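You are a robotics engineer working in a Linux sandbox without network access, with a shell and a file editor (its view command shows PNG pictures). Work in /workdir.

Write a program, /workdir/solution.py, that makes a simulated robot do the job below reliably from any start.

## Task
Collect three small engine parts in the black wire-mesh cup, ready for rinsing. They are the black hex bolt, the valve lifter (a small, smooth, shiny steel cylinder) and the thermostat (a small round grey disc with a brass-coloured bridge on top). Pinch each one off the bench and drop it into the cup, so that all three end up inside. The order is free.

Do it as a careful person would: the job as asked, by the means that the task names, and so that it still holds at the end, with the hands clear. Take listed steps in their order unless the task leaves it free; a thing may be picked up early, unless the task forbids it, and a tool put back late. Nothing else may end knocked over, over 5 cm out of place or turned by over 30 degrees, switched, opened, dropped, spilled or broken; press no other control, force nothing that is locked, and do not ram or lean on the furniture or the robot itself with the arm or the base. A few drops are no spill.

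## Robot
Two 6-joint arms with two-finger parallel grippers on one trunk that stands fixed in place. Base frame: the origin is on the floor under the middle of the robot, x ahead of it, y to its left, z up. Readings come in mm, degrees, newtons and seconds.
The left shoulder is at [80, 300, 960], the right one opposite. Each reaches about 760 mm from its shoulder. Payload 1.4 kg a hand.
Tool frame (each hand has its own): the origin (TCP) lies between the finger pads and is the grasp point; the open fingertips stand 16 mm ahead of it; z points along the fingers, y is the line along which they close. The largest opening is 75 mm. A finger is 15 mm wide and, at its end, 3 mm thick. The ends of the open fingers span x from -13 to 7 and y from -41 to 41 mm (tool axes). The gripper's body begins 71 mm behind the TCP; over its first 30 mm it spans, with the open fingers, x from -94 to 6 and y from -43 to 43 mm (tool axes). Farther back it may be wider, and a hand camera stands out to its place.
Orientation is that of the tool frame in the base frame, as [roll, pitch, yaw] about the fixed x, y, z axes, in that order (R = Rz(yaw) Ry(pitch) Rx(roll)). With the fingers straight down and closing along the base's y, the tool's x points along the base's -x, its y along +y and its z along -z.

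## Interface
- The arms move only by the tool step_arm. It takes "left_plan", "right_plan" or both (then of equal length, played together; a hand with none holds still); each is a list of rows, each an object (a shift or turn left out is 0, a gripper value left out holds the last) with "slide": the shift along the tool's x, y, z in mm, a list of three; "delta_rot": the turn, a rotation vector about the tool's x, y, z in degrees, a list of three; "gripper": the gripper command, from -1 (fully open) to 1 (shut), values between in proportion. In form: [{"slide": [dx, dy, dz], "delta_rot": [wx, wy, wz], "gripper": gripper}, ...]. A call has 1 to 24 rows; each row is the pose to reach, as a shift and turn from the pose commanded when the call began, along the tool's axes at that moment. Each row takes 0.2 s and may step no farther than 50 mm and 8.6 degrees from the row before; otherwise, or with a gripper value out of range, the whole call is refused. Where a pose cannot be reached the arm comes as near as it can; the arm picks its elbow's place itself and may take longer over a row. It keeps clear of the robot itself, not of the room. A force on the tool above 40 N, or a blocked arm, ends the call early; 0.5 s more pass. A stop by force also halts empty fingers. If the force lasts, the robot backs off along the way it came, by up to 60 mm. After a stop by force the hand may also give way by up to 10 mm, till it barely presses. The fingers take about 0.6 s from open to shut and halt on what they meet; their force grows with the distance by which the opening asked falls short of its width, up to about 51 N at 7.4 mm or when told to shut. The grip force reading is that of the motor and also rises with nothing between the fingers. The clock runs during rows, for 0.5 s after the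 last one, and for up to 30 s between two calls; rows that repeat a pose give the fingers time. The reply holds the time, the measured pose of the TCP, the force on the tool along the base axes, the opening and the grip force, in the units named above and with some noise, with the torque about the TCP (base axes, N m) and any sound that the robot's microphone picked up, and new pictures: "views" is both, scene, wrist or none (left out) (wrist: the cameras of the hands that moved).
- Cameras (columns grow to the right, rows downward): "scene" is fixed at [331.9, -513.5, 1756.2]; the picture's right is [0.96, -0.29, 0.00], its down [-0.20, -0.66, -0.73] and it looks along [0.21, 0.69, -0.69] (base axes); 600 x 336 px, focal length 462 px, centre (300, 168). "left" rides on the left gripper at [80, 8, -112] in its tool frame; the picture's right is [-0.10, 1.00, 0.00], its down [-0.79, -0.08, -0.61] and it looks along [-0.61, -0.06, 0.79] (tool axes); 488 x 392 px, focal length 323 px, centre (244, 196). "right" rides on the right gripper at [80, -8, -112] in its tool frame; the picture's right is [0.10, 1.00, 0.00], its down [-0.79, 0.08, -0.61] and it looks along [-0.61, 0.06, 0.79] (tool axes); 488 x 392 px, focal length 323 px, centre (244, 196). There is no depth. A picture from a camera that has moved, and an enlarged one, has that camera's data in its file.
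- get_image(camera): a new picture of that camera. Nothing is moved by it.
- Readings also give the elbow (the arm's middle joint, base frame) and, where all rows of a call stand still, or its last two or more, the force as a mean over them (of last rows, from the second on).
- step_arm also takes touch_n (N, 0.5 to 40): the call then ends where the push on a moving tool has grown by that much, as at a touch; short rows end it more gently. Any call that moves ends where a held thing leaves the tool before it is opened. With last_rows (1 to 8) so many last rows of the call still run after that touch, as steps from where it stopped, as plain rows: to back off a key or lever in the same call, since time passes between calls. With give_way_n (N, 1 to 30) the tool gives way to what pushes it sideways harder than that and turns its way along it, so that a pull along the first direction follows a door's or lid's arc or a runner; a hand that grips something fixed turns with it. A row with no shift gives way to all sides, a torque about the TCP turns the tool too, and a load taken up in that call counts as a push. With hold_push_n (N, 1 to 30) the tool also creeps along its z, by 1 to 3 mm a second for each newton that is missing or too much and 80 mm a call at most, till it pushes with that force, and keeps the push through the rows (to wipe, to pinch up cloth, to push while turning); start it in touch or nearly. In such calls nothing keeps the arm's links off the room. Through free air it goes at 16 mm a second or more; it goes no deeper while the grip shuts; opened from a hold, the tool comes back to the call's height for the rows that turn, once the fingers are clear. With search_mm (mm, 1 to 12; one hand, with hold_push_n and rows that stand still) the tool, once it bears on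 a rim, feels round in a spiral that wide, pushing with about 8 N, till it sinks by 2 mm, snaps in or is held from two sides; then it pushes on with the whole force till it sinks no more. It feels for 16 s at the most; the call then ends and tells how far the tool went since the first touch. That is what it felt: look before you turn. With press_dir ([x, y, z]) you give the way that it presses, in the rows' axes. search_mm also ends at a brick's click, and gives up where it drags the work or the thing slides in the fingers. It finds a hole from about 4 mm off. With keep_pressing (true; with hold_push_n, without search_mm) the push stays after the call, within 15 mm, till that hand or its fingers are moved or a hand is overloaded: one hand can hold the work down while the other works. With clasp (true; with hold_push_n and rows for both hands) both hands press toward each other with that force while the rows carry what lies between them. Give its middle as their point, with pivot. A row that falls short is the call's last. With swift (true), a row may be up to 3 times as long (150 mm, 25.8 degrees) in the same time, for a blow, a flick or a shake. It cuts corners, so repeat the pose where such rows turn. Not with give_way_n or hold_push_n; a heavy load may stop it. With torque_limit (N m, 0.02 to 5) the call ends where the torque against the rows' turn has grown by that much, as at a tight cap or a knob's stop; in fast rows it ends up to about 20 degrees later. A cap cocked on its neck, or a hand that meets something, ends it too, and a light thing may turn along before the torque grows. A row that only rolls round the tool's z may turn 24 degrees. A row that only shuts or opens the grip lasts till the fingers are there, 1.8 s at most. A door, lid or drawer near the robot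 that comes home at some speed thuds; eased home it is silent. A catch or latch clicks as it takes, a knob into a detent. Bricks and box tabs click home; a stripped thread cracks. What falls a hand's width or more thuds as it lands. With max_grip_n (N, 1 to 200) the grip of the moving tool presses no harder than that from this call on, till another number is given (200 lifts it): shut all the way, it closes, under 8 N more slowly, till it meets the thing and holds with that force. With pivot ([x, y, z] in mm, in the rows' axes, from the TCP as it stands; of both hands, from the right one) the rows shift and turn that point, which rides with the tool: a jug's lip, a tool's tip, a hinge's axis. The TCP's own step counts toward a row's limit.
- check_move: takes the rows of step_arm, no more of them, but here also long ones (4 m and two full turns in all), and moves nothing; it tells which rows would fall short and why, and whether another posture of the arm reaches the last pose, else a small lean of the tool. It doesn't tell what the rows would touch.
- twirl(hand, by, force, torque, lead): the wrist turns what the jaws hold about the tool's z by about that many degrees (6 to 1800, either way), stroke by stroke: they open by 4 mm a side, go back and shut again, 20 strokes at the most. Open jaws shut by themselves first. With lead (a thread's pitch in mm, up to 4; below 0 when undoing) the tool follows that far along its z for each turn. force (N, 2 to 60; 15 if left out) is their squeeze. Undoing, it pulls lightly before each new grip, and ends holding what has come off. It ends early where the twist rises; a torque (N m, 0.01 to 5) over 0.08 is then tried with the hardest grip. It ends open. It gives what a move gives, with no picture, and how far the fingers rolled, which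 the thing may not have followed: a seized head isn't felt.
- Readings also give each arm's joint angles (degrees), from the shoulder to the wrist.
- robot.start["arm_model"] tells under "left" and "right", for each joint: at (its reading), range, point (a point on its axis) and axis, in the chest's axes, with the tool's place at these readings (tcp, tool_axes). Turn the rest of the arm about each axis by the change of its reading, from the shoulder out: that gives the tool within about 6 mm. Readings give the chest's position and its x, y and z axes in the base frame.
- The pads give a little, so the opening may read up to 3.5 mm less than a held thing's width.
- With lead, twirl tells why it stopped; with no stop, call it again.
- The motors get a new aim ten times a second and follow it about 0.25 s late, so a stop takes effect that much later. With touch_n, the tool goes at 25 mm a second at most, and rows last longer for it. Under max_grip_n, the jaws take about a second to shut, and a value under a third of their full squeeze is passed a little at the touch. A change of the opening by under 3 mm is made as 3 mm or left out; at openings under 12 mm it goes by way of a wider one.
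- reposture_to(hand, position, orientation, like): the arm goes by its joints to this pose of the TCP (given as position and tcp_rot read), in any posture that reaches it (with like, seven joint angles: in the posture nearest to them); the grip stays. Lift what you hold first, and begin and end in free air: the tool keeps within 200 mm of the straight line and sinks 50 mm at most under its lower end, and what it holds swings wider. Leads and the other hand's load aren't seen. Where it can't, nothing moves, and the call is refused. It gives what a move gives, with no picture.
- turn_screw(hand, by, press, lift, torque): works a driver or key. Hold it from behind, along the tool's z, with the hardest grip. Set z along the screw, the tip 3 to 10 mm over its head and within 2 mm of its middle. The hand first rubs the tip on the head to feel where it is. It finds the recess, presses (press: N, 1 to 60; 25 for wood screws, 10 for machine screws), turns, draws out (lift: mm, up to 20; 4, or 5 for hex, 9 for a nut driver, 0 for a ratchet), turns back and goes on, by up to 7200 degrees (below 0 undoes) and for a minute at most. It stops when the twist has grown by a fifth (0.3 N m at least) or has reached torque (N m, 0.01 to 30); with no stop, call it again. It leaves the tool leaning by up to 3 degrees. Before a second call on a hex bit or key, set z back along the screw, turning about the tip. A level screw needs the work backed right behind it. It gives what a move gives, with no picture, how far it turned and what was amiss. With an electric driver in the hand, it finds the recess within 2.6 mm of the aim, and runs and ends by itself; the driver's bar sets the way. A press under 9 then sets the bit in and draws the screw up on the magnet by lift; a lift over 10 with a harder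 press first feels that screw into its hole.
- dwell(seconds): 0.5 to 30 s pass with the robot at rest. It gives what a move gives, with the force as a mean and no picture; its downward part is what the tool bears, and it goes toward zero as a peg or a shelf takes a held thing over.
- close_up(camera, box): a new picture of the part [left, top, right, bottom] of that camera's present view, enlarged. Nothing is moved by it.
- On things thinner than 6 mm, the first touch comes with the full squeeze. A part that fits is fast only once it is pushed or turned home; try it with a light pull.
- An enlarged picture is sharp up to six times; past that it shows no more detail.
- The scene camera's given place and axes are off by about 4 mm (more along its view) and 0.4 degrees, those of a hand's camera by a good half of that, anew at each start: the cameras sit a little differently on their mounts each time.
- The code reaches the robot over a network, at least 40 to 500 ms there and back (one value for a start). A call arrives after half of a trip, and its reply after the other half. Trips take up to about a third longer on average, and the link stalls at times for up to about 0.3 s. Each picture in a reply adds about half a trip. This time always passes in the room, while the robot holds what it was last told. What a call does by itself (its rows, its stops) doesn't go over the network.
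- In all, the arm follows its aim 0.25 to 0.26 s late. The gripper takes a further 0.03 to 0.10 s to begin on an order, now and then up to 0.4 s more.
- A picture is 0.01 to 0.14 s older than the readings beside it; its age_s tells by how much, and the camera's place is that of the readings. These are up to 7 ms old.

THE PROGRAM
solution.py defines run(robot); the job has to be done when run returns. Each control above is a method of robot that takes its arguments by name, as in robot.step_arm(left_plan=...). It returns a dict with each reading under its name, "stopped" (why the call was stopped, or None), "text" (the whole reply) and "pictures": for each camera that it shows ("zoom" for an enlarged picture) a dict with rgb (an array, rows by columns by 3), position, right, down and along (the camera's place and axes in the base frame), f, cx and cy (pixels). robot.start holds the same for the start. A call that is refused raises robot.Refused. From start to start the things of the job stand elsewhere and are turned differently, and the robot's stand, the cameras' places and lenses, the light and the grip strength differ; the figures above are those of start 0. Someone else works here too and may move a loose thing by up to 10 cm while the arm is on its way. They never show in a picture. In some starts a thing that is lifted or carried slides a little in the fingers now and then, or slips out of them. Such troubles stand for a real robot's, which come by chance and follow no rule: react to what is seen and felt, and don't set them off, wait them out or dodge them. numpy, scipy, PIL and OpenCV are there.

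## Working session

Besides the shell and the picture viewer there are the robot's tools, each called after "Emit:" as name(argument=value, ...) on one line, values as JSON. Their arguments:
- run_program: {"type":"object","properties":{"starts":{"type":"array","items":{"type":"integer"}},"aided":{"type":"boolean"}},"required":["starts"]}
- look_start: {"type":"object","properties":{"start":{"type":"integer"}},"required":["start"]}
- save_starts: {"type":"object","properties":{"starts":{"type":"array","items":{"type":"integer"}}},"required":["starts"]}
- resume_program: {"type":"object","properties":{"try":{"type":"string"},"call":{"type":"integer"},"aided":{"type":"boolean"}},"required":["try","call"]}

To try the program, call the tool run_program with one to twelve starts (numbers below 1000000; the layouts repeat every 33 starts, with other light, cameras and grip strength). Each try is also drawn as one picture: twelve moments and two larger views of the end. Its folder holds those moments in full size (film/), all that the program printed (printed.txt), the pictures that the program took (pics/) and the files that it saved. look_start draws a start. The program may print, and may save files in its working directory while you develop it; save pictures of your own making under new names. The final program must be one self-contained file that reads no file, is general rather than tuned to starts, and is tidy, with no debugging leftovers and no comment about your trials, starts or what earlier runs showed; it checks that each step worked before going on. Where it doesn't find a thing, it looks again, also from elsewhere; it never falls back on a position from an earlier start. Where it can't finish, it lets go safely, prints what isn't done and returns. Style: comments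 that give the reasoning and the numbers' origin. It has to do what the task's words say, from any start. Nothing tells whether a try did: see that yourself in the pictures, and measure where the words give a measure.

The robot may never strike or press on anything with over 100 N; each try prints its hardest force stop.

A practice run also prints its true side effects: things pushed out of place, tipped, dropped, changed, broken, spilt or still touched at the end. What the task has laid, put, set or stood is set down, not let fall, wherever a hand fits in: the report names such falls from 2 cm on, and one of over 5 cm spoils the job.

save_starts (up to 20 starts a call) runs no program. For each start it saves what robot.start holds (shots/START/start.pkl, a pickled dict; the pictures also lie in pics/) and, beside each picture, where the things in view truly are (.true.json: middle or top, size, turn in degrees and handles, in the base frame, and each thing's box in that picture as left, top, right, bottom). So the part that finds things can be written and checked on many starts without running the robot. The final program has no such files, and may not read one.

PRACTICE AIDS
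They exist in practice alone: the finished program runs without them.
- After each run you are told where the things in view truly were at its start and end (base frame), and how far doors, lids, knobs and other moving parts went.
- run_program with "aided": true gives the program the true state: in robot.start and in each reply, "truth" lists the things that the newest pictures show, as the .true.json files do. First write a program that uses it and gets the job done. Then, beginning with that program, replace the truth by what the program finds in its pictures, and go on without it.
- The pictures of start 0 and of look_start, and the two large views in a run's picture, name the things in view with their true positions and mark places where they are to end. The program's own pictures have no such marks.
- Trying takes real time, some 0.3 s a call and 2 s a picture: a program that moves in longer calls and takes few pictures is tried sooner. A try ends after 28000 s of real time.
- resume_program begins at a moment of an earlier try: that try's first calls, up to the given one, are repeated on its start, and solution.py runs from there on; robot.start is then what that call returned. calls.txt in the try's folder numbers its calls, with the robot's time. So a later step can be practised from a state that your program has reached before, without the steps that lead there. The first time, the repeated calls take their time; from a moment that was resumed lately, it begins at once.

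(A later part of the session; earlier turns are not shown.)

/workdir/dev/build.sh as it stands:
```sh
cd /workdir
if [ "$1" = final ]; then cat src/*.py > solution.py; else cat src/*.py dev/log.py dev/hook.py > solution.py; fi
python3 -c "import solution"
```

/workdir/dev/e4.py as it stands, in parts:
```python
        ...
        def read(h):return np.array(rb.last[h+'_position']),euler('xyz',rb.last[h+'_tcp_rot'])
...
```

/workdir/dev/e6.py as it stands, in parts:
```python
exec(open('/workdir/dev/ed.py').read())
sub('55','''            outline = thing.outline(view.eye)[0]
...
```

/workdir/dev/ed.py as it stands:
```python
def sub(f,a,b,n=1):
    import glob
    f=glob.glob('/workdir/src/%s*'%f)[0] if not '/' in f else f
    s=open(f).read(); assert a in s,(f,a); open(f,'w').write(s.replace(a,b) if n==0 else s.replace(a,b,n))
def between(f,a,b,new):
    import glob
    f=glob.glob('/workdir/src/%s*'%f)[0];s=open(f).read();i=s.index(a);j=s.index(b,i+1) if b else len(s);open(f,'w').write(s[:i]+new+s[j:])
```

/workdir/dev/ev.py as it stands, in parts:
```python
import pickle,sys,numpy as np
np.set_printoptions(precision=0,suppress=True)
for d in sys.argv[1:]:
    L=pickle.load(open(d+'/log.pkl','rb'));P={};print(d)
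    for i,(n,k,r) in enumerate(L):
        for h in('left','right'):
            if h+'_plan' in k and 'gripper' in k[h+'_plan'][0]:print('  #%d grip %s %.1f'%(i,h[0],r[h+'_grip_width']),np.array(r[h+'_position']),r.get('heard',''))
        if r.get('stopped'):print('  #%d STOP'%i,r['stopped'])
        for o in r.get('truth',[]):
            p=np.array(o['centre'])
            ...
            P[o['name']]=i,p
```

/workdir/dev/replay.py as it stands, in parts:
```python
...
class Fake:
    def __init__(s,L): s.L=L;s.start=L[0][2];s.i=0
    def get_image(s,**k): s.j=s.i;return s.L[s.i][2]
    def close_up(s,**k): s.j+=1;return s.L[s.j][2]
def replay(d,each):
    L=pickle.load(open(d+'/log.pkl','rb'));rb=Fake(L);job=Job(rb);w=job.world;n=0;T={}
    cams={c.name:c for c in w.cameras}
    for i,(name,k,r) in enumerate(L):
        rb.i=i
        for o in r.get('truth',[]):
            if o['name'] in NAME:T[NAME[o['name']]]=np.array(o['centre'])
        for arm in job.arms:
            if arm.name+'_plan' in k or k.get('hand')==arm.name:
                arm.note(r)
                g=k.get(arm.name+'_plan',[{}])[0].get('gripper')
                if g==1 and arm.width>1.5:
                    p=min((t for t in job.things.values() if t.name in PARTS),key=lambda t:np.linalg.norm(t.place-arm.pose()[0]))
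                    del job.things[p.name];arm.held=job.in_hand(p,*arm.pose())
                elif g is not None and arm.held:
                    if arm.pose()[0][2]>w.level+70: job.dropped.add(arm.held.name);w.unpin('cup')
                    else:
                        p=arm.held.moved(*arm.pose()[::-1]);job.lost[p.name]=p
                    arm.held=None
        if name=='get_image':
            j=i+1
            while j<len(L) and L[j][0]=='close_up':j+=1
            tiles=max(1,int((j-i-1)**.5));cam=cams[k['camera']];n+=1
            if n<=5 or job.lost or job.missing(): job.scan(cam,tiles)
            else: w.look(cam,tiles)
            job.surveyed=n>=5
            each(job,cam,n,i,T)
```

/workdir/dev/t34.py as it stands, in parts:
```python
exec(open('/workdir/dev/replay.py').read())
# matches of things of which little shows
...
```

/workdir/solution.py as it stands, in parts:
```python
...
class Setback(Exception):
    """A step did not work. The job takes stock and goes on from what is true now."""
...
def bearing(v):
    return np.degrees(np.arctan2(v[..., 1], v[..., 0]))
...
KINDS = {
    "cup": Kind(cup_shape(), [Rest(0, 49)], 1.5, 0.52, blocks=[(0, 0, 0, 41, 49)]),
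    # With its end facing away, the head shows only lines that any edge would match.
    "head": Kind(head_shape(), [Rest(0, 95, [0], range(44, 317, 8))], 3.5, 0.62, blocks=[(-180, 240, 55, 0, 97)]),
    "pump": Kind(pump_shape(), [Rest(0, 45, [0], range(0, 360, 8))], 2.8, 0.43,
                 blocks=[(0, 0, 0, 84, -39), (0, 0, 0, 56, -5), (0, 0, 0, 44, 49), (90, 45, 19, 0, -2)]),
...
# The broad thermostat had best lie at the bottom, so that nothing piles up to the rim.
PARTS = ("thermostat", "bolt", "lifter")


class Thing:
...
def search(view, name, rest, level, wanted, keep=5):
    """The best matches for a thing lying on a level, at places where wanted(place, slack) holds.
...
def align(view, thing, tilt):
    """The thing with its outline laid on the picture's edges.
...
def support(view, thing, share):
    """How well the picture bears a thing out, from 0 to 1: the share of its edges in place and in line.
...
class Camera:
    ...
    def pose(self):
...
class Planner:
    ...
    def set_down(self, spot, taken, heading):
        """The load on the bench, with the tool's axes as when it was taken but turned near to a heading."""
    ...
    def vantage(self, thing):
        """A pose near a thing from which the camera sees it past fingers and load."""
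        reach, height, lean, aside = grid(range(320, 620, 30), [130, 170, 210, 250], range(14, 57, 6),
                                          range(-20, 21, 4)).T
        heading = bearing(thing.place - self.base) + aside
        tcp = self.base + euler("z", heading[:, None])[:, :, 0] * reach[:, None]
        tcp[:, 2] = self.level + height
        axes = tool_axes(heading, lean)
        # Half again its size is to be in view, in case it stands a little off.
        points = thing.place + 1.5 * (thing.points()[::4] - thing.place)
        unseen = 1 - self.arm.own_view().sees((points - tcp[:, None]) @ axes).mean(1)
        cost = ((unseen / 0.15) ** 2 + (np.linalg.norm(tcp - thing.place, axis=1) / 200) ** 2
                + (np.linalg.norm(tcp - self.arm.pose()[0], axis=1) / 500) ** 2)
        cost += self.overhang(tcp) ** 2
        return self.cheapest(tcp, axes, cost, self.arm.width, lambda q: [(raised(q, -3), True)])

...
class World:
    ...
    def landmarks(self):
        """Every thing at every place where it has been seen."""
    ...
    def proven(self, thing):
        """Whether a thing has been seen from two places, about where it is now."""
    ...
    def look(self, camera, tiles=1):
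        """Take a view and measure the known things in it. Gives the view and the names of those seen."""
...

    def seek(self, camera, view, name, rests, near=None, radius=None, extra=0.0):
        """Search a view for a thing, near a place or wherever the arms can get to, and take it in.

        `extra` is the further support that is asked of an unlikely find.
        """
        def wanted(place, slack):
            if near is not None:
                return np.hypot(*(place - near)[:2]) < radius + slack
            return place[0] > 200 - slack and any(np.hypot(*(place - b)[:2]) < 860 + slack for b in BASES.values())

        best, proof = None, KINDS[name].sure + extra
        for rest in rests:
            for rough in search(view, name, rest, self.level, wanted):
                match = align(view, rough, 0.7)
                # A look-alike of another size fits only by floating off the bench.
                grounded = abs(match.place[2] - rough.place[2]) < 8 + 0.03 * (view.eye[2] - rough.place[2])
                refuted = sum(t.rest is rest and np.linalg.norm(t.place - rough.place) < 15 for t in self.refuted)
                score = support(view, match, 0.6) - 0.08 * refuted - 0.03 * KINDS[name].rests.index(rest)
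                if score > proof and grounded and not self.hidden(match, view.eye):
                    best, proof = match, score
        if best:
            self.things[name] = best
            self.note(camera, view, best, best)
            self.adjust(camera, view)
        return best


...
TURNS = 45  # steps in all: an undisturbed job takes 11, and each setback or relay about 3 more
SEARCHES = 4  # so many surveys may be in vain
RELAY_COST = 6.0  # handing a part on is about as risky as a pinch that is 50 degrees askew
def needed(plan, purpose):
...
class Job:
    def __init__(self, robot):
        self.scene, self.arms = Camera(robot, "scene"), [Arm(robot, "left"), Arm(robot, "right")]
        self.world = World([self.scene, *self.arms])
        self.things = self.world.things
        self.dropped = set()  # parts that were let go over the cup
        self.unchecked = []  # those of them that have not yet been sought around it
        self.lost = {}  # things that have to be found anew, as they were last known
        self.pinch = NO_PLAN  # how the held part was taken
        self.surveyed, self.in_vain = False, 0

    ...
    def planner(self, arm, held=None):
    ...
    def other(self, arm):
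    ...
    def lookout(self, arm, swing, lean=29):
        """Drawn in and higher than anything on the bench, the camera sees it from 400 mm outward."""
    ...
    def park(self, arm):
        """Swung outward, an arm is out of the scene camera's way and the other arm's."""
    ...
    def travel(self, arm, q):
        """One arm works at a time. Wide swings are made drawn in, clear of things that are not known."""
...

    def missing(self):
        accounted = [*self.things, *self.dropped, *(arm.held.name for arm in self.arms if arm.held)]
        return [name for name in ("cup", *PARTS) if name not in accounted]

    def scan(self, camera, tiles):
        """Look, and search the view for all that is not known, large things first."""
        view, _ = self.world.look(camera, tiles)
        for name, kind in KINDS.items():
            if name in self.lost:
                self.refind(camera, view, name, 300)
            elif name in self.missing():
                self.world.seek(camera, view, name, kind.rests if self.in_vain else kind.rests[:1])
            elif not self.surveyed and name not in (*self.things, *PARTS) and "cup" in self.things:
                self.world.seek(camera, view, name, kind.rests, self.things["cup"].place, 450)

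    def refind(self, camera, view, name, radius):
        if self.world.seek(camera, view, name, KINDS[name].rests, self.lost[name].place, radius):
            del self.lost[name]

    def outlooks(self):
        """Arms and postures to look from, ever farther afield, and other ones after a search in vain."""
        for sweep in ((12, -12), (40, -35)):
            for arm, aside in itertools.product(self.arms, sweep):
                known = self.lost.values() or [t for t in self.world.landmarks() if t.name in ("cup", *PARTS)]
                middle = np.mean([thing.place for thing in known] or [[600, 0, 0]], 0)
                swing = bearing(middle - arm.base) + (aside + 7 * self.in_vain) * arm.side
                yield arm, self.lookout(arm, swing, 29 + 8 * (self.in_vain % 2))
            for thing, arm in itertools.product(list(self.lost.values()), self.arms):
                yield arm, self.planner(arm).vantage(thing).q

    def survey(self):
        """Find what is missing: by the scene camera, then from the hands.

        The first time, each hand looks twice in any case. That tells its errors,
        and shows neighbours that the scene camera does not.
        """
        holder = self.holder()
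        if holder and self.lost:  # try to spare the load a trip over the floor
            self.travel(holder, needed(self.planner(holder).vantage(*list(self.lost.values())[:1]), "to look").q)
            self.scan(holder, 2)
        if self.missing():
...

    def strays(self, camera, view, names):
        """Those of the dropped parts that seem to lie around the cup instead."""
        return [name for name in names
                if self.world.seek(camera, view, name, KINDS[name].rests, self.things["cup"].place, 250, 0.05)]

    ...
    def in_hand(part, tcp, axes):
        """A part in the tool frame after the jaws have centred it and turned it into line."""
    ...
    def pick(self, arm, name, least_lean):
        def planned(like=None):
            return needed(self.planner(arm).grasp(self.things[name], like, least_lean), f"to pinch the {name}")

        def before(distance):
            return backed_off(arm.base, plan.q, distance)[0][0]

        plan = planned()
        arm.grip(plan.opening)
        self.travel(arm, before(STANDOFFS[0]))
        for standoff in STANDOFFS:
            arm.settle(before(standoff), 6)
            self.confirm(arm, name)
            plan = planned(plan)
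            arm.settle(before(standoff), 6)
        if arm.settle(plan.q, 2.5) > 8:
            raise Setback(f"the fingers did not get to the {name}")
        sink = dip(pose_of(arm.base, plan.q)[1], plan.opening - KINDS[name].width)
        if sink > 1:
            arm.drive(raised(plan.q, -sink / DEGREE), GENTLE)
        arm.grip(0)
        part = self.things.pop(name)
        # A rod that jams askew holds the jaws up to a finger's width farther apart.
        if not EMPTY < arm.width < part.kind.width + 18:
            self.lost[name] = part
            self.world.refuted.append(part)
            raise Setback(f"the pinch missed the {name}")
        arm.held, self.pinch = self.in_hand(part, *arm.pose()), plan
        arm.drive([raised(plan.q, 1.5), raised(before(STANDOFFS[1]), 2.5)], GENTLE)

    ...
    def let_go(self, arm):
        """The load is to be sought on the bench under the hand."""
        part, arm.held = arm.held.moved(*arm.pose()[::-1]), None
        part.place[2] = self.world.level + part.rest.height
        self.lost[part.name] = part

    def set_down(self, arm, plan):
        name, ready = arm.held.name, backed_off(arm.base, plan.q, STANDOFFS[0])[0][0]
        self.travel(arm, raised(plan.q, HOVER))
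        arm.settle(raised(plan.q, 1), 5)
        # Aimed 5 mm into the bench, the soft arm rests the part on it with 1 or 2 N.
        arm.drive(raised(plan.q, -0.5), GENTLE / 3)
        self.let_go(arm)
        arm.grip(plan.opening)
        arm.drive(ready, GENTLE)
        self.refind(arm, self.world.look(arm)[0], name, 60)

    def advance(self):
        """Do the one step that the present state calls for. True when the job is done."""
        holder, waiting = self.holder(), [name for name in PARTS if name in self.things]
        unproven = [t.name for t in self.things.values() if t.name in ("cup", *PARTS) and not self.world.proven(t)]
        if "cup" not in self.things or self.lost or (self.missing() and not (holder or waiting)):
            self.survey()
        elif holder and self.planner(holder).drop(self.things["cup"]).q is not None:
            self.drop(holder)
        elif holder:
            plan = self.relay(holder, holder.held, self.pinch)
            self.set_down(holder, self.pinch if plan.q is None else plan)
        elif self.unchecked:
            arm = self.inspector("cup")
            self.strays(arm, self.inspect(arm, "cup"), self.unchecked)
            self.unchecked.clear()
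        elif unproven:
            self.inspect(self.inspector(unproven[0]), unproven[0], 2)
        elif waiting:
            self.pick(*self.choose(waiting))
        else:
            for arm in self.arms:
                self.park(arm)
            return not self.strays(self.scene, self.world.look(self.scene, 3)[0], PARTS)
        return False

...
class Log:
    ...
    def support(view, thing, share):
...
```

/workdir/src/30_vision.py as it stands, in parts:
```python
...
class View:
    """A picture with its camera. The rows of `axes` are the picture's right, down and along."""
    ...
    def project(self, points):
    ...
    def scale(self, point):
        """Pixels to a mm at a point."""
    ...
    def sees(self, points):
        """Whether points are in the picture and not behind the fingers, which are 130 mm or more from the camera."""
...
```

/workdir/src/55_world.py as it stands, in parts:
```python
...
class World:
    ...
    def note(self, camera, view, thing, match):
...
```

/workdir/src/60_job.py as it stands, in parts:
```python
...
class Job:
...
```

View /workdir/dev/a.png

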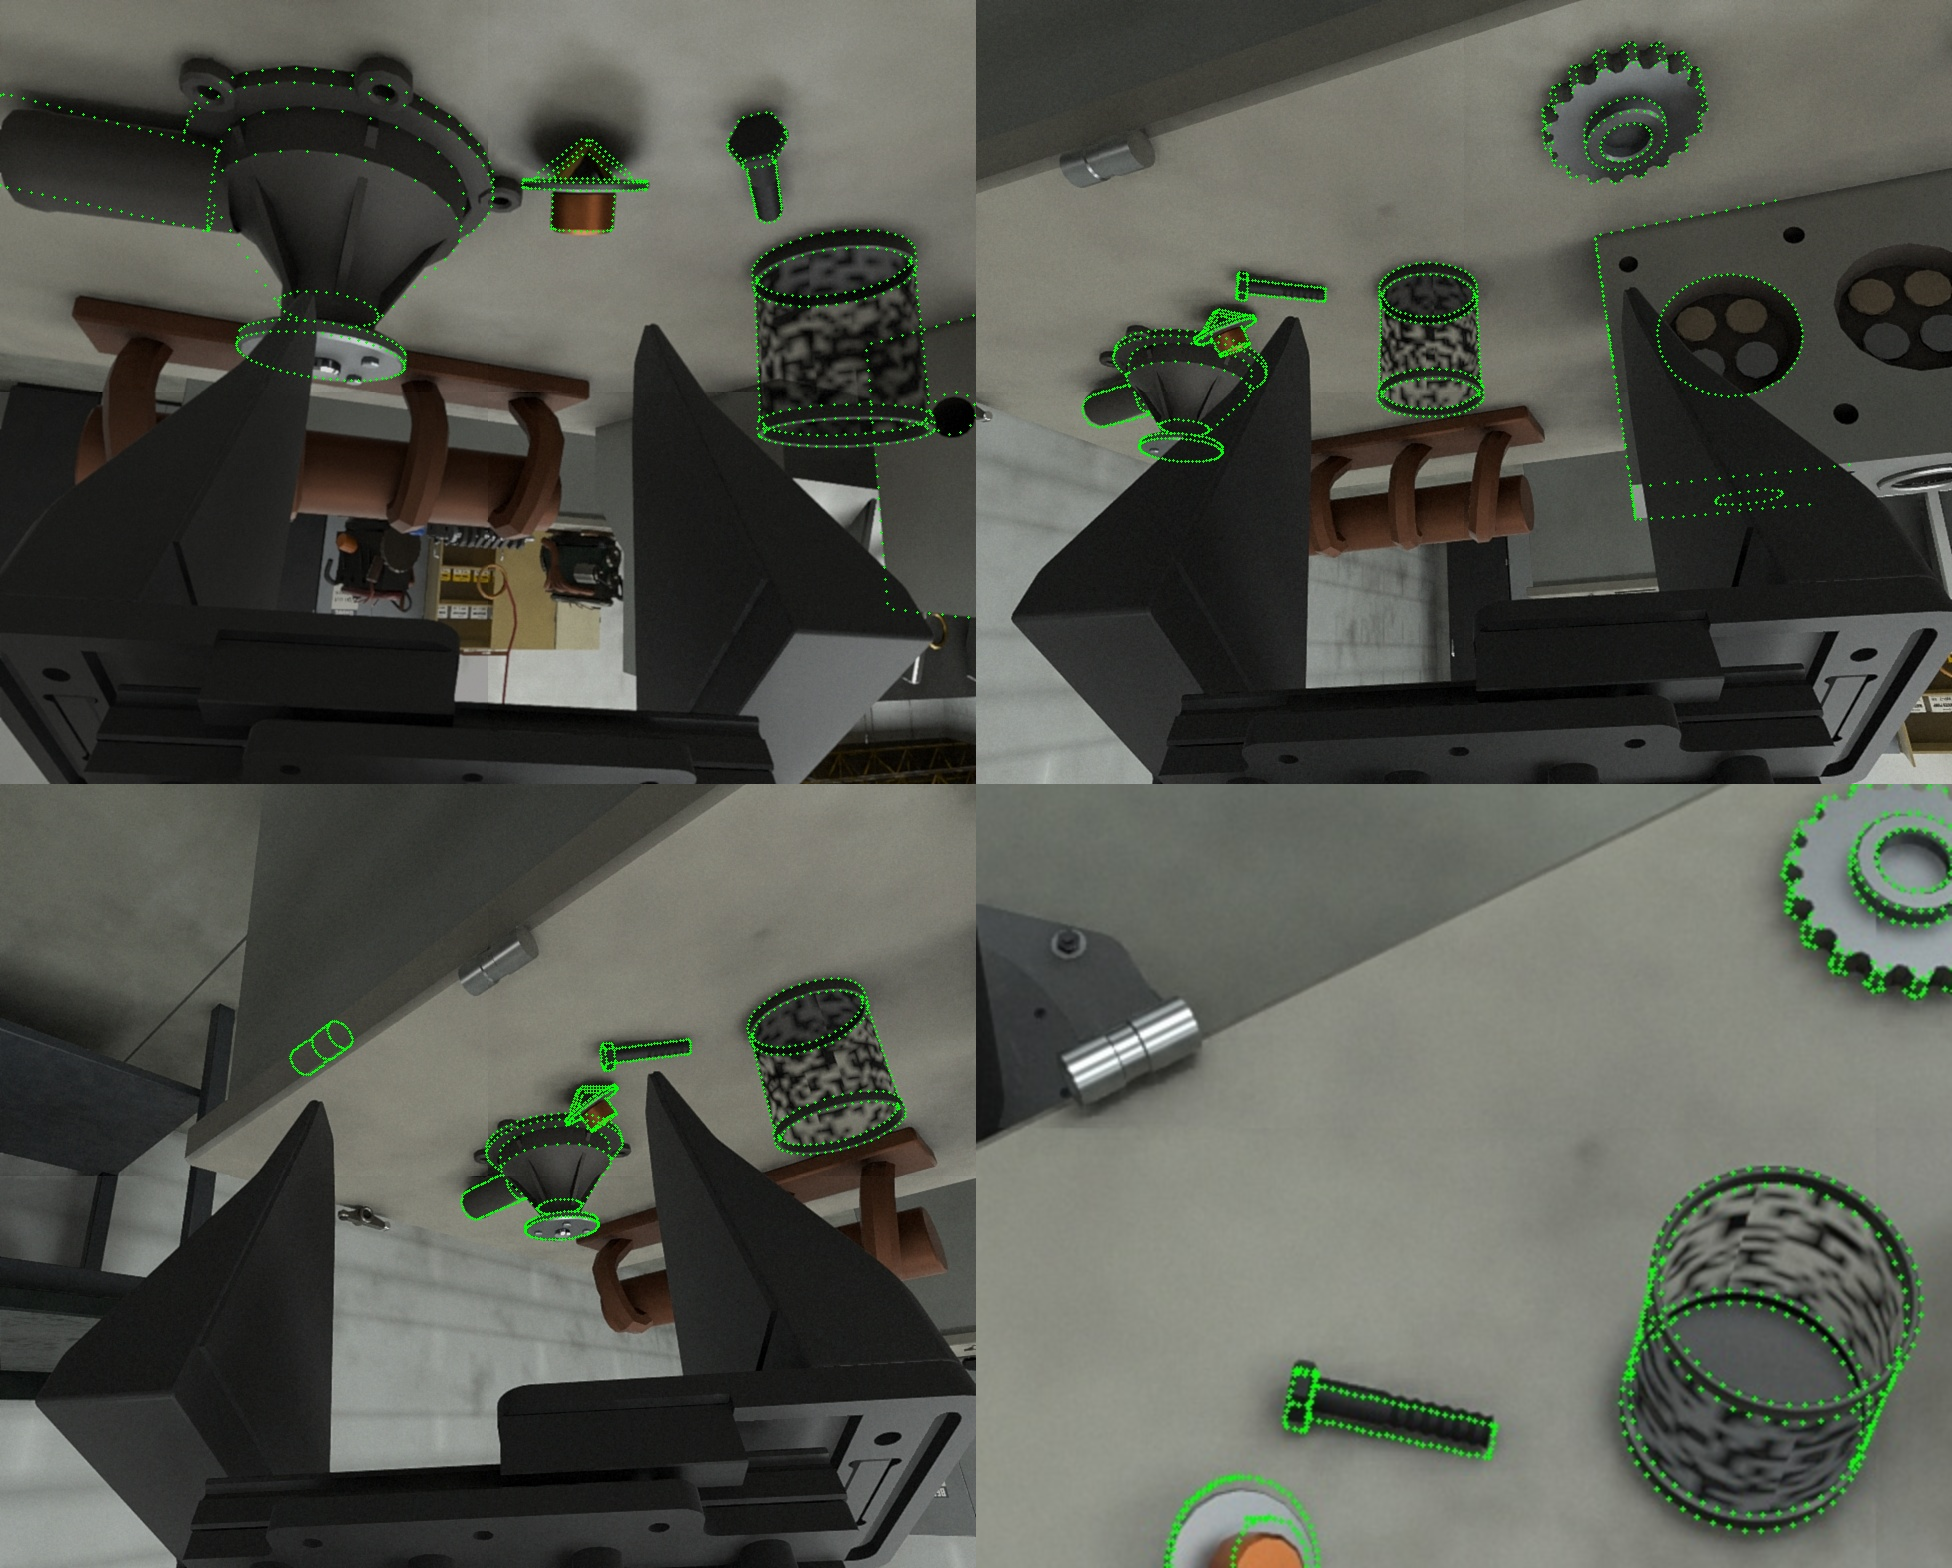

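```bash
cd /workdir && cat > dev/e7.py <<'E'
exec(open('/workdir/dev/ed.py').read())
sub('60','''        self.lost = {}  # things that have to be found anew, as they were last known
''','''        self.last_known = {}  # things that went missing, as they were last known for certain
''')
sub('60','SEARCHES = 4  # so many surveys may be in vain','SEARCHES = 4  # so many surveys in a row may be in vain')
between('60','    def missing(self):','    def strays(self','''    def missing(self):
        accounted = [*self.things, *self.dropped, *(arm.held.name for arm in self.arms if arm.held)]
        return [name for name in NEEDED if name not in accounted]

    def lost(self):
        return [self.last_known[name] for name in self.missing() if name in self.last_known]

    def scan(self, camera, tiles):
        """Look, and search the view for all that is not known, large things first."""
        view, _ = self.world.look(camera, tiles)
        for name, kind in KINDS.items():
            if name in self.missing() and name in self.last_known:  # a part that slips may bounce and roll
                self.world.seek(camera, view, name, self.last_known[name].place, 300)
            elif name in self.missing():
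                self.world.seek(camera, view, name, thorough=self.surveyed or self.in_vain > 0)
            elif not self.surveyed and name not in (*self.things, *NEEDED) and "cup" in self.things:
                self.world.seek(camera, view, name, self.things["cup"].place, 450)

    def scan_from(self, arm, q):
        if q is not None:
            self.travel(arm, q)
            self.scan(arm, 2)

    def outlooks(self):
        """Arms and postures to look from, ever farther afield, and other ones after a search in vain."""
        for sweep in ((12, -12), (40, -35)):
            for arm, aside in itertools.product(self.arms, sweep):
                known = self.lost() or [thing for thing in self.world.landmarks() if thing.name in NEEDED]
                middle = np.mean([thing.place for thing in known] or [[600, 0, 0]], 0)  # else straight ahead
                swing = bearing(middle - arm.base) + (aside + 7 * self.in_vain) * arm.side
                yield arm, self.lookout(arm, swing, 29 + 8 * (self.in_vain % 2))
            for thing, arm in itertools.product(self.lost(), self.arms):
                yield arm, self.planner(arm).vantage(thing).q

    def survey(self):
        """Find what is missing: where it was last known, then by the scene camera, then from both hands.

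        The first time, each hand looks twice in any case. That tells its errors,
        and shows neighbours that the scene camera does not.
        """
        holder, sought = self.holder(), {thing.name for thing in self.lost()} or set(self.missing())
        for thing in self.lost()[:1]:
            arm = holder or self.inspector(thing)
            self.scan_from(arm, self.planner(arm).vantage(thing).q)
        if not sought <= set(self.things):
            for arm in self.arms:
                if not arm.held:
                    self.park(arm)
            self.scan(self.scene, 3)
        for count, (arm, q) in enumerate(self.outlooks()):
            if sought <= set(self.things) and (self.surveyed or count >= 4):
                break
            if self.holder():  # the load is spared a trip over the floor
                self.set_down(holder, self.pinch)
            self.scan_from(arm, q)
        self.surveyed = self.surveyed or "cup" in self.things
        if not sought <= set(self.things):
            self.in_vain += 1
            self.last_known.clear()
            self.world.refuted.clear()
            raise Setback("not found: " + ", ".join(self.missing()))

    def confirm(self, arm, name, tiles=1):
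        """Measure a thing with the hand's camera; it has to be where it was thought to be. Gives the view."""
        view, seen = self.world.look(arm, tiles)
        if name not in seen:
            thing = self.things.pop(name)
            self.world.refuted.append(thing)
            if self.world.proven(thing):
                self.last_known[name] = thing
            if name not in self.dropped:
                self.world.seek(arm, view, name, thing.place, 130)  # someone may have moved it by 100 mm
            raise Setback(f"the {name} is not where it was")
        self.dropped.discard(name)
        return view

    def inspector(self, thing):
        return min(self.arms, key=lambda arm: self.planner(arm).vantage(thing).cost)

    def inspect(self, arm, name, tiles=1):
        self.travel(arm, needed(self.planner(arm).vantage(self.things[name]), f"to see the {name}").q)
        return self.confirm(arm, name, tiles)

''')
sub('60','''        return [name for name in names
                if self.world.seek(camera, view, name, KINDS[name].rests, self.things["cup"].place, 250, 0.05)]''',
'''        around = self.things["cup"].place
        return [name for name in names if self.world.seek(camera, view, name, around, 250, extra=0.05)]''')
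sub('60','            self.lost[name] = part\n','            self.last_known[name] = part\n')
sub('60','arm.held, self.pinch = self.in_hand(part, *arm.pose()), plan','arm.held, self.pinch, self.in_vain = self.in_hand(part, *arm.pose()), plan, 0')
sub('60','self.lost[part.name] = part','self.last_known[part.name] = part')
sub('60','self.refind(arm, self.world.look(arm)[0], name, 60)','self.world.seek(arm, self.world.look(arm)[0], name, self.last_known[name].place, 60)')
sub('60','''[t.name for t in self.things.values() if t.name in ("cup", *PARTS) and not self.world.proven(t)]''','''[t for t in self.things.values() if t.name in NEEDED and not self.world.proven(t)]''')
sub('60','or self.lost or','or self.lost() or')
sub('60','self.inspector("cup")','self.inspector(self.things["cup"])')
sub('60','self.inspect(self.inspector(unproven[0]), unproven[0], 2)','self.inspect(self.inspector(unproven[0]), unproven[0].name, 2)')
sub('25','''PARTS = ("thermostat", "bolt", "lifter")
''','''PARTS = ("thermostat", "bolt", "lifter")
NEEDED = ("cup", *PARTS)  # the other kinds are neighbours to keep clear of
''')
between('55','    def seek(self','        def wanted','''    def seek(self, camera, view, name, near=None, radius=None, thorough=True, extra=0.0):
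        """Search a view for a thing, near a place or wherever the arms can get to, and take it in.

        Only a `thorough` search tries its unusual rests. `extra` is the further support asked of an unlikely find.
        """
''')
between('55','        for rest in rests:','                if score > proof','''        for rank, rest in enumerate(KINDS[name].rests[:None if thorough else 1]):
            for rough in search(view, name, rest, self.level, wanted):
                match = align(view, rough, 0.7)
                # A look-alike of another size fits only by floating off the bench.
                grounded = abs(match.place[2] - rough.place[2]) < 8 + 0.03 * (view.eye[2] - rough.place[2])
                # Support scatters by about 0.05. Doubts of that order count against a find that was
                # refuted before, against a rare rest, and against a part that would have strayed far.
                refuted = sum(t.rest is rest and np.linalg.norm(t.place - rough.place) < 15 for t in self.refuted)
                strayed = np.hypot(*(rough.place - near)[:2]) / 100 - 1 if near is not None and name in PARTS else 0
                score = support(view, match, 0.6) - 0.08 * refuted - 0.03 * rank - 0.05 * strayed
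''')
sub('50','''        """A pose near a thing from which the camera sees it past fingers and load."""
''','''        """A pose near a thing from which the camera sees it past fingers and load; after a miss, a steeper one."""
        misses = sum(other.name == thing.name for other in self.world.refuted)
''')
sub('50','tcp[:, 2] = self.level + height\n','tcp[:, 2] = self.level + height + 50 * (misses % 3)\n')
sub('/workdir/dev/replay.py','job.lost[p.name]=p','job.last_known[p.name]=p')
sub('/workdir/dev/replay.py','job.lost or ','')
E
python3 dev/e7.py && grep -n "refind\|\.lost\b" src/*.py; sh dev/build.sh; cat dev/fault.py >> solution.py; echo "FAULTS={'bolt':['low','high','move'],'lifter':['low','high'],'thermostat':['low','high'],'cup':['move','late']}" >> solution.py; python3 -c "import solution"
```

```text
src/60_job.py:103:                known = self.lost() or [thing for thing in self.world.landmarks() if thing.name in NEEDED]
src/60_job.py:107:            for thing, arm in itertools.product(self.lost(), self.arms):
src/60_job.py:116:        holder, sought = self.holder(), {thing.name for thing in self.lost()} or set(self.missing())
src/60_job.py:117:        for thing in self.lost()[:1]:
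src/60_job.py:314:        if "cup" not in self.things or self.lost() or (self.missing() and not (holder or waiting)):
```

Emit:
run_program(starts=[313,301,318,320,322], aided=true)

```text
start 313: the program ran to its end; ended at 836 s after 386 calls; force stops 0; side effects: gummed lifter on the floor; picture: runs/018_start313/film.png
truly, at the start (base frame, mm): hex bolt middle [620.0, -38.0, 906.0], turned 46.0 degrees; pen pot middle [682.0, 63.0, 945.0], turned -74.0 degrees; gummed valve lifter middle [473.0, -13.0, 920.0], turned -22.0 degrees; thermostat middle [563.0, -145.0, 907.0], turned 151.0 degrees; timing gear middle [554.0, 242.0, 908.0], turned -97.0 degrees; ball bearing middle [569.0, 449.0, 905.0], turned -95.0 degrees; water pump middle [697.0, -231.0, 943.0], turned -94.0 degrees; twin-cam head middle [759.0, 436.0, 991.0], turned -97.0 degrees; oil filter middle [580.0, 662.0, 946.0], turned -91.0 degrees
truly, at the end (base frame, mm): hex bolt middle [708.0, 74.0, 934.0], turned -125.0 degrees; pen pot middle [688.0, 64.0, 945.0], turned -73.0 degrees; thermostat middle [756.0, -69.0, 920.0], turned 122.0 degrees
FAULT slip thermostat [ 593. -128. 1020.]
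Setback: the thermostat has left the fingers
FAULT slip lifter [460.  -3. 978.]
Setback: the lifter has left the fingers
Setback: not found: lifter
FAULT slip bolt [601. -56. 955.]
Setback: the bolt has left the fingers
FAULT shift cup [-74. -62.   0.]
Setback: the cup is not where it was
Setback: the pinch missed the thermostat
Setback: no clear pinch for: thermostat
Setback: the lifter is not where it was
Setback: no clear pinch for: thermostat
Setback: no clear pinch for: thermostat
Setback: no clear pinch for: thermostat
Not known to be in the cup: thermostat, lifter

start 301: the program ran to its end; ended at 664 s after 374 calls; force stops 0; side effects: none; picture: runs/018_start301/film.png
truly, at the start (base frame, mm): hex bolt middle [600.0, 35.0, 915.0], turned 87.0 degrees; pen pot middle [713.0, 114.0, 954.0], turned 102.0 degrees; gummed valve lifter middle [573.0, 221.0, 929.0], turned 55.0 degrees; thermostat middle [619.0, -152.0, 915.0], turned -85.0 degrees; timing gear middle [537.0, 328.0, 917.0], turned -88.0 degrees; rocker arm middle [751.0, -334.0, 915.0], turned 6.0 degrees; twin-cam head middle [706.0, 554.0, 1000.0], turned -87.0 degrees; water pump middle [755.0, -89.0, 951.0], turned -85.0 degrees
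truly, at the end (base frame, mm): hex bolt middle [725.0, 125.0, 936.0], turned 170.0 degrees; pen pot middle [724.0, 126.0, 954.0], turned 96.0 degrees; gummed valve lifter middle [729.0, 142.0, 940.0], turned -121.0 degrees; thermostat middle [720.0, 118.0, 920.0], turned -11.0 degrees
FAULT slip lifter [ 565.  267. 1031.]
Setback: the lifter has left the fingers
Setback: not found: lifter
FAULT slip thermostat [ 596. -154.  969.]
Setback: the thermostat has left the fingers
FAULT shift cup [-54.  13.   0.]
Setback: the cup is not where it was
FAULT shift bolt [-41. -48.   0.]
Setback: the bolt is not where it was
Setback: the lifter is not where it was
Done: the three parts were dropped into the cup, and none lies around it.

start 318: the program ran to its end; ended at 635 s after 403 calls; force stops 0; side effects: none; picture: runs/018_start318/film.png
truly, at the start (base frame, mm): hex bolt middle [529.0, 29.0, 918.0], turned -81.0 degrees; pen pot middle [769.0, 149.0, 957.0], turned 120.0 degrees; gummed valve lifter middle [624.0, 220.0, 932.0], turned 42.0 degrees; thermostat middle [528.0, -148.0, 919.0], turned 2.0 degrees; timing gear middle [567.0, 300.0, 920.0], turned -93.0 degrees; ball bearing middle [567.0, 507.0, 917.0], turned -91.0 degrees; rocker arm middle [673.0, -340.0, 919.0], turned 0.0 degrees; water pump middle [702.0, -96.0, 955.0], turned -90.0 degrees; twin-cam head middle [757.0, 508.0, 1003.0], turned -93.0 degrees
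truly, at the end (base frame, mm): hex bolt middle [786.0, 137.0, 935.0], turned 171.0 degrees; pen pot middle [787.0, 143.0, 957.0], turned 120.0 degrees; gummed valve lifter middle [743.0, 251.0, 919.0], turned 87.0 degrees; thermostat middle [776.0, 150.0, 928.0], turned -7.0 degrees
FAULT slip thermostat [ 512. -128.  969.]
Setback: the thermostat has left the fingers
FAULT shift cup [-55. -40.   0.]
Setback: the cup is not where it was
FAULT slip bolt [ 558.  119. 1076.]
Setback: the bolt has left the fingers
FAULT slip lifter [ 615.  261. 1083.]
Setback: the lifter has left the fingers
Setback: not found: lifter
Setback: the lifter is not where it was
Setback: no clear pinch for: lifter
Setback: not found: lifter
Setback: no clear pinch for: lifter
Not known to be in the cup: lifter

start 320: the program ran to its end; ended at 396 s after 269 calls; force stops 0; side effects: none; picture: runs/018_start320/film.png
truly, at the start (base frame, mm): hex bolt middle [517.0, -77.0, 900.0], turned -35.0 degrees; pen pot middle [771.0, 59.0, 939.0], turned 30.0 degrees; gummed valve lifter middle [539.0, 8.0, 914.0], turned -145.0 degrees; thermostat middle [549.0, -263.0, 901.0], turned -4.0 degrees; timing gear middle [542.0, 219.0, 902.0], turned -97.0 degrees; ball bearing middle [556.0, 426.0, 899.0], turned -95.0 degrees; twin-cam head middle [746.0, 414.0, 985.0], turned -97.0 degrees; rocker arm middle [768.0, -437.0, 901.0], turned -3.0 degrees; water pump middle [813.0, -195.0, 937.0], turned -94.0 degrees
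truly, at the end (base frame, mm): hex bolt middle [801.0, 45.0, 928.0], turned 36.0 degrees; pen pot middle [779.0, 59.0, 939.0], turned 35.0 degrees; gummed valve lifter middle [764.0, 68.0, 932.0], turned 167.0 degrees; thermostat middle [780.0, 68.0, 905.0], turned 39.0 degrees
FAULT slip bolt [507. -62. 947.]
Setback: the bolt has left the fingers
FAULT slip lifter [ 583.   36. 1012.]
Setback: the lifter has left the fingers
FAULT shift cup [-87.  36.   0.]
Setback: the cup is not where it was
FAULT slip thermostat [ 538. -265.  956.]
Setback: the thermostat has left the fingers
Done: the three parts were dropped into the cup, and none lies around it.

start 322: the program ran to its end; ended at 353 s after 224 calls; force stops 0; side effects: none; picture: runs/018_start322/film.png
truly, at the start (base frame, mm): hex bolt middle [498.0, 114.0, 915.0], turned -125.0 degrees; pen pot middle [812.0, 233.0, 954.0], turned -89.0 degrees; gummed valve lifter middle [510.0, 247.0, 929.0], turned -4.0 degrees; thermostat middle [589.0, 105.0, 916.0], turned 86.0 degrees; timing gear middle [524.0, 389.0, 917.0], turned -88.0 degrees; ball bearing middle [506.0, 596.0, 914.0], turned -87.0 degrees; twin-cam head middle [696.0, 613.0, 1000.0], turned -88.0 degrees
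truly, at the end (base frame, mm): hex bolt middle [832.0, 233.0, 958.0], turned 9.0 degrees; pen pot middle [832.0, 229.0, 954.0], turned -88.0 degrees; gummed valve lifter middle [806.0, 225.0, 933.0], turned -12.0 degrees; thermostat middle [845.0, 227.0, 924.0], turned 86.0 degrees; ball bearing middle [506.0, 596.0, 914.0], turned -87.0 degrees; oil filter middle [484.0, 808.0, 955.0], turned -82.0 degrees
FAULT slip thermostat [568. 107. 973.]
Setback: the thermostat has left the fingers
FAULT shift cup [-20.  44.   0.]
Setback: the cup is not where it was
FAULT slip bolt [ 602.  173. 1089.]
Setback: the bolt has left the fingers
FAULT slip lifter [494. 250. 982.]
Setback: the lifter has left the fingers
Done: the three parts were dropped into the cup, and none lies around it.
```

```bash
cd /workdir && python3 dev/ev.py runs/018_start301 | grep -i "lifter" | head; grep "seek lifter\|SETBACK in [sc]" runs/018_start301/trace.txt | cut -c1-150; echo; grep "seek lifter\|SETBACK in [sc]" runs/018_start318/trace.txt | cut -c1-150 | head -30; echo; python3 dev/ev.py runs/018_start313 | grep -i "thermo"; grep -n -B16 "missed" runs/018_start313/trace.txt | sed 's/ err .*//' | cut -c1-200
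```

```text
    #52..53 gummed valve lifter [573. 221. 929.] -> [572. 218. 929.]
    #56..57 gummed valve lifter [ 572.  259. 1023.] -> [542. 262. 916.]
    #348..349 gummed valve lifter [542. 262. 916.] -> [543. 266. 916.]
    #349..350 gummed valve lifter [543. 266. 916.] -> [511. 267. 947.]
    #358..359 gummed valve lifter [ 725.  124. 1011.] -> [729. 142. 940.]
 15.8 #18   seek lifter FOUND [574.1 217.2 930.2] 0 0.71@574,217/0 0.36@686,123/0 0.36@820,-57/0 cpu 18
105.1 #66   seek lifter no   0.45@853,12/90 0.44@868,80/90 0.38@965,203/90 cpu 41
118.8 #78   seek lifter no   0.47@597,60/180 0.46@593,43/90 0.43@680,119/0 cpu 45
128.8 #84   seek lifter no   0.50@536,266/180 0.47@854,105/180 0.41@536,266/0 cpu 51
137.1 #90   seek lifter no   0.50@708,87/180 0.47@715,85/0 0.46@843,-136/90 cpu 56
153.5 #97   seek lifter no   0.48@842,-30/90 0.44@593,30/90 0.37@528,252/90 cpu 61
161.2 #103   seek lifter no   0.57@536,266/90 0.36@490,313/90 0.35@417,207/90 cpu 66
180.1 #112   seek lifter no   0.47@909,375/90 0.41@779,90/90 0.38@776,110/90 cpu 70
199.6 #121   seek lifter no   0.47@935,246/90 0.39@784,147/180 0.33@707,99/90 cpu 74
215.2 #129   seek lifter no   0.44@868,341/90 0.38@550,325/90 0.34@512,301/90 cpu 77
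222.9 #135   seek lifter no   0.40@801,-107/90 0.35@457,29/90 0.34@869,-75/90 cpu 80
237.6 #143   seek lifter no   0.45@859,-26/90 0.42@804,-62/90 0.40@841,19/90 cpu 82
244.9 #149   seek lifter no   0.58@536,266/90 0.32@396,91/90 0.31@473,259/90 cpu 85
262.5 #158   seek lifter no   0.47@794,84/90 0.41@807,100/90 0.37@887,-16/90 cpu 89
281.9 #167   seek lifter no   0.48@964,-16/90 0.40@772,141/180 0.37@965,194/90 cpu 93
281.9 #167 SETBACK in survey not found: lifter
306.4 #185   seek lifter no   0.37@723,-119/180 0.36@742,-115/90 0.31@595,-109/180 cpu 111
331.2 #197   seek lifter no   0.45@597,63/180 0.42@907,-362/90 0.40@593,45/90 cpu 129
378.1 #213 SETBACK in confirm the cup is not where it was
419.2 #228 SETBACK in confirm the bolt is not where it was
455.6 #258   seek lifter no   0.40@808,-28/90 0.39@909,-361/90 0.37@693,-37/90 cpu 160
471.2 #264   seek lifter no   0.46@534,264/90 0.42@526,262/0 0.40@750,-317/90 cpu 167
480.6 #270   seek lifter no   0.51@755,-150/90 0.50@503,-288/90 0.45@547,-634/0 cpu 173
498.5 #277   seek lifter no   0.43@534,257/90 0.42@734,103/0 0.40@738,105/180 cpu 181
508.4 #283   seek lifter FOUND [ 341.7 1059.3  913.7] 90 0.74@800,593/90 0.58@341,1059/90 0.50@859,244/180 cpu 189
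535.6 #294   seek lifter no   0.41@330,1004/90 0.41@333,979/90 0.39@338,933/90 cpu 196
535.6 #294 SETBACK in confirm the lifter is not where it was
543.2 #306   seek lifter no   0.43@537,264/90 0.40@761,-323/90 0.39@909,-361/90 cpu 205
558.6 #312   seek lifter no   0.44@847,669/90 0.44@740,96/180 0.42@514,263/0 cpu 212
568.5 #318   seek lifter no   0.54@592,-412/180 0.47@848,-142/90 0.42@668,-622/180 cpu 220
587.5 #325   seek lifter no   0.46@802,144/180 0.42@494,318/90 0.42@712,159/180 cpu 228
598.0 #331   seek lifter FOUND [539.3 269.1 912.3] 90 0.73@805,584/90 0.57@843,445/90 0.54@539,269/90 cpu 237
650.7 #362   seek lifter no   0.54@838,-90/90 0.48@720,96/180 0.45@786,74/180 cpu 246
661.9 #374   seek lifter no   0.64@725,132/90 0.43@692,132/0 0.40@568,322/180 cpu 258

 15.3 #18   seek lifter FOUND [620.5 212.7 931.3] 0 0.73@620,212/0 0.43@554,-435/0 0.36@564,-459/0 cpu 23
124.2 #80 SETBACK in confirm the cup is not where it was
250.8 #175   seek lifter no   0.41@895,146/180 0.38@797,139/90 0.38@1072,165/90 cpu 73
261.7 #187   seek lifter no   0.41@726,246/90 0.39@699,255/180 0.38@551,269/180 cpu 78
271.2 #193   seek lifter no   0.50@785,-130/90 0.49@727,257/180 0.46@739,254/90 cpu 83
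277.9 #199   seek lifter no   0.54@743,250/90 0.51@760,-129/90 0.39@703,249/180 cpu 88
292.2 #206   seek lifter no   0.43@912,185/180 0.41@608,295/90 0.39@925,194/0 cpu 93
299.2 #212   seek lifter no   0.66@885,388/90 0.54@536,297/90 0.46@767,268/90 cpu 98
316.1 #220   seek lifter no   0.54@1081,149/90 0.51@933,106/90 0.49@1084,149/180 cpu 101
334.3 #229   seek lifter no   0.54@768,271/90 0.46@821,182/90 0.43@853,222/180 cpu 106
349.3 #237   seek lifter no   0.37@917,268/90 0.35@681,261/0 0.31@693,273/90 cpu 108
355.8 #243   seek lifter no   0.37@752,-115/90 0.35@824,-89/90 0.35@767,-52/90 cpu 111
368.1 #251   seek lifter no   0.35@798,-42/90 0.34@1001,41/90 0.34@982,110/90 cpu 113
374.4 #257   seek lifter no   0.47@741,242/90 0.45@552,261/90 0.42@886,363/90 cpu 115
391.0 #266   seek lifter no   0.52@1069,143/90 0.47@1082,142/180 0.45@829,96/180 cpu 119
409.1 #275   seek lifter no   0.50@839,201/90 0.39@797,183/0 0.38@770,118/90 cpu 124
409.1 #275 SETBACK in survey not found: lifter
421.5 #287   seek lifter FOUND [ 561.5 -425.3  927.4] 180 0.64@561,-425/180 0.59@703,254/180 0.50@561,-424/0 cpu 135
438.1 #294   seek lifter no   0.33@676,-347/90 0.30@647,-343/180 0.28@609,-424/180 cpu 138
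438.1 #294 SETBACK in confirm the lifter is not where it was
445.7 #306   seek lifter no   0.57@561,-426/180 0.50@563,-430/90 0.48@746,-189/90 cpu 149
463.0 #313   seek lifter FOUND [743.  251.4 913.8] 90 0.60@743,251/90 0.52@797,171/180 0.49@861,179/90 cpu 155
479.4 #331   seek lifter no   0.55@561,-425/180 0.49@747,-190/90 0.47@561,-425/0 cpu 179
506.8 #337   seek lifter no   0.50@825,97/180 0.48@724,255/90 0.43@710,257/0 cpu 186
515.6 #343   seek lifter no   0.59@770,118/180 0.49@875,91/180 0.47@727,250/90 cpu 193
531.0 #350   seek lifter no   0.49@678,-184/90 0.39@756,239/0 0.38@651,-40/90 cpu 200
540.2 #356   seek lifter no   0.61@871,393/90 0.51@466,165/90 0.49@527,266/90 cpu 207
555.7 #363   seek lifter no   0.44@554,508/90 0.36@462,682/90 0.34@678,745/90 cpu 213
565.9 #369   seek lifter no   0.53@455,-616/90 0.48@408,-535/180 0.41@757,-48/90 cpu 221
582.0 #376   seek lifter no   0.51@578,-845/180 0.44@576,-843/0 0.43@586,-857/90 cpu 227

    #49..50 thermostat [ 563. -145.  907.] -> [ 564. -148.  907.]
    #50..51 thermostat [ 564. -148.  907.] -> [ 549. -153.  954.]
    #53..54 thermostat [ 597. -130. 1009.] -> [701. -77. 920.]
    #265..266 thermostat [703. -77. 920.] -> [756. -69. 920.]
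227-502.0 #256 INSPECT
228-505.1 #257     drive r 1 to [ 538.  -65. 1078.] L44 off [-0.4  0.6  6.4] dq [ 0.1 -1.   0.6 -0.9 -0.1 -0. ] w 35.6
229-505.1 #258 look 40 right head 0.81 head 0.81 head 0.78 head 0.81 ther 0.92 ther 0.88 ther 0.88 ther 0.87 cup 0.58 cup 0.61 cup 0.59 cup 0.61 seen ['head', 'ther', 'cup'] lvl 897.9
230-505.1 #258   confirmed cup [692.5  63.5 945.9]
231-505.1 #258   seek bolt no   0.58@840,179/93 0.47@705,69/0 0.46@675,93/93 cpu 146
232-505.1 #258 PICK right thermostat 0
233-510.4 #259   grip 75.0 -> 74.9 [ 537.1  -64.4 1086. ] 
234-512.5 #260     drive r 1 to [ 637. -106.  975.] L51 off [-0.3  0.   2.9] dq [ 0.1 -0.5  0.6 -0.6 -0.2  0. ] w 74.9
235-512.5 #261 look 41 right ther 0.65 ther 0.55 ther 0.64 ther 0.65 cup 0.65 cup 0.42 cup 0.67 cup 0.66 seen ['ther', 'cup'] lvl 897.9
236-512.5 #261   confirmed thermostat [701.  -85.7 915.4]
237-515.0 #262     drive r 1 to [667. -97. 950.] L51 off [ 1.3 -1.   2.8] dq [-0.1 -0.3  0.3 -0.7 -0.3 -0.1] w 74.9
238-515.0 #263 look 42 right ther 0.65 ther 0.63 ther 0.65 ther 0.59 seen ['ther'] lvl 897.8
239-515.0 #263   confirmed thermostat [701.9 -85.2 915.2]
240-517.4 #264     drive r 1 to [694. -88. 927.] L51 off [1.1 0.4 3.9] dq [-0.  -0.5  0.6 -0.8  0.1 -0.1] w 74.9
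241-518.8 #265     drive r 1 to [694. -88. 922.] L51 off [2.2 0.2 5.7] dq [-0.1  0.2 -1.3  0.5  0.3 -0.1] w 74.5
242-520.7 #266   grip 0 -> 0.0 [696.1 -89.4 922.3] 
243:520.7 #266 SETBACK in pick the pinch missed the thermostat
```

```bash
cd /workdir && cat > dev/t36.py <<'E'
exec(open('/workdir/dev/replay.py').read())
# collect views in which a lying lifter is sought, with corrected cameras
out=[]
for d in sys.argv[1:]:
    tr=open(d+'/trace.txt').read().split('\n');import re
    E={}
    for l in tr:
        m=re.search(r'look (\d+) (\w+) .* lvl ([\d.]+) err \[(.*)\]',l)
        if m:E[int(m[1])]=float(m[3]),np.array(m[4].split(),float)
    L=pickle.load(open(d+'/log.pkl','rb'));rb=Fake(L);job=Job(rb);cams={c.name:c for c in job.world.cameras};n=0;T={}
    for i,(name,k,r) in enumerate(L):
        rb.i=i
        for o in r.get('truth',[]):T[o['name']]=o
        for arm in job.arms:
            if arm.name+'_plan' in k or k.get('hand')==arm.name:arm.note(r)
        if name=='get_image':
            j=i+1
            while j<len(L) and L[j][0]=='close_up':j+=1
            tiles=max(1,int((j-i-1)**.5));cam=cams[k['camera']];n+=1
            o=T.get('gummed valve lifter');lvl,cam.error=E[n]
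            if o and abs(o['centre'][2]-lvl-10)<7 and np.hypot(*(np.array(o['centre'])-T['pen pot']['centre'])[:2])>45:
                v=cam.view(tiles);p=np.array(o['centre'])
                if v.sees(p[None])[0] and sum(x[0]==d for x in out)<14:out.append((d,n,cam.name,dict(rgb=np.clip(v.rgb,0,255).astype(np.uint8),position=v.eye,right=v.axes[0],down=v.axes[1],along=v.axes[2],f=v.focal,cx=v.centre[0]+.5,cy=v.centre[1]+.5),v.clear>0,p,lvl,o['yaw']))
pickle.dump(out,open('dev/lying.pkl','wb'));print(len(out))
ims=[]
for d,n,c,pic,cl,p,lvl,yaw in out:
    v=View(pic);h=int(110*v.scale(p));im=cv2.resize(cv2.getRectSubPix(pic['rgb'][...,::-1].copy(),(h,h),v.project(p).tolist()),(220,220))
    cv2.putText(im,'%d %s %d %s'%(len(ims),d[-3:],n,c),(3,14),0,.5,(0,255,255));ims.append(im)
while len(ims)%8:ims.append(ims[0]*0)
cv2.imwrite('dev/a.png',np.vstack([np.hstack(ims[k:k+8]) for k in range(0,len(ims),8)]))
E
python3 dev/t36.py runs/017_start313 runs/017_start314 runs/018_start301 runs/018_start318 runs/018_start320 runs/018_start322
```

```text
65
```

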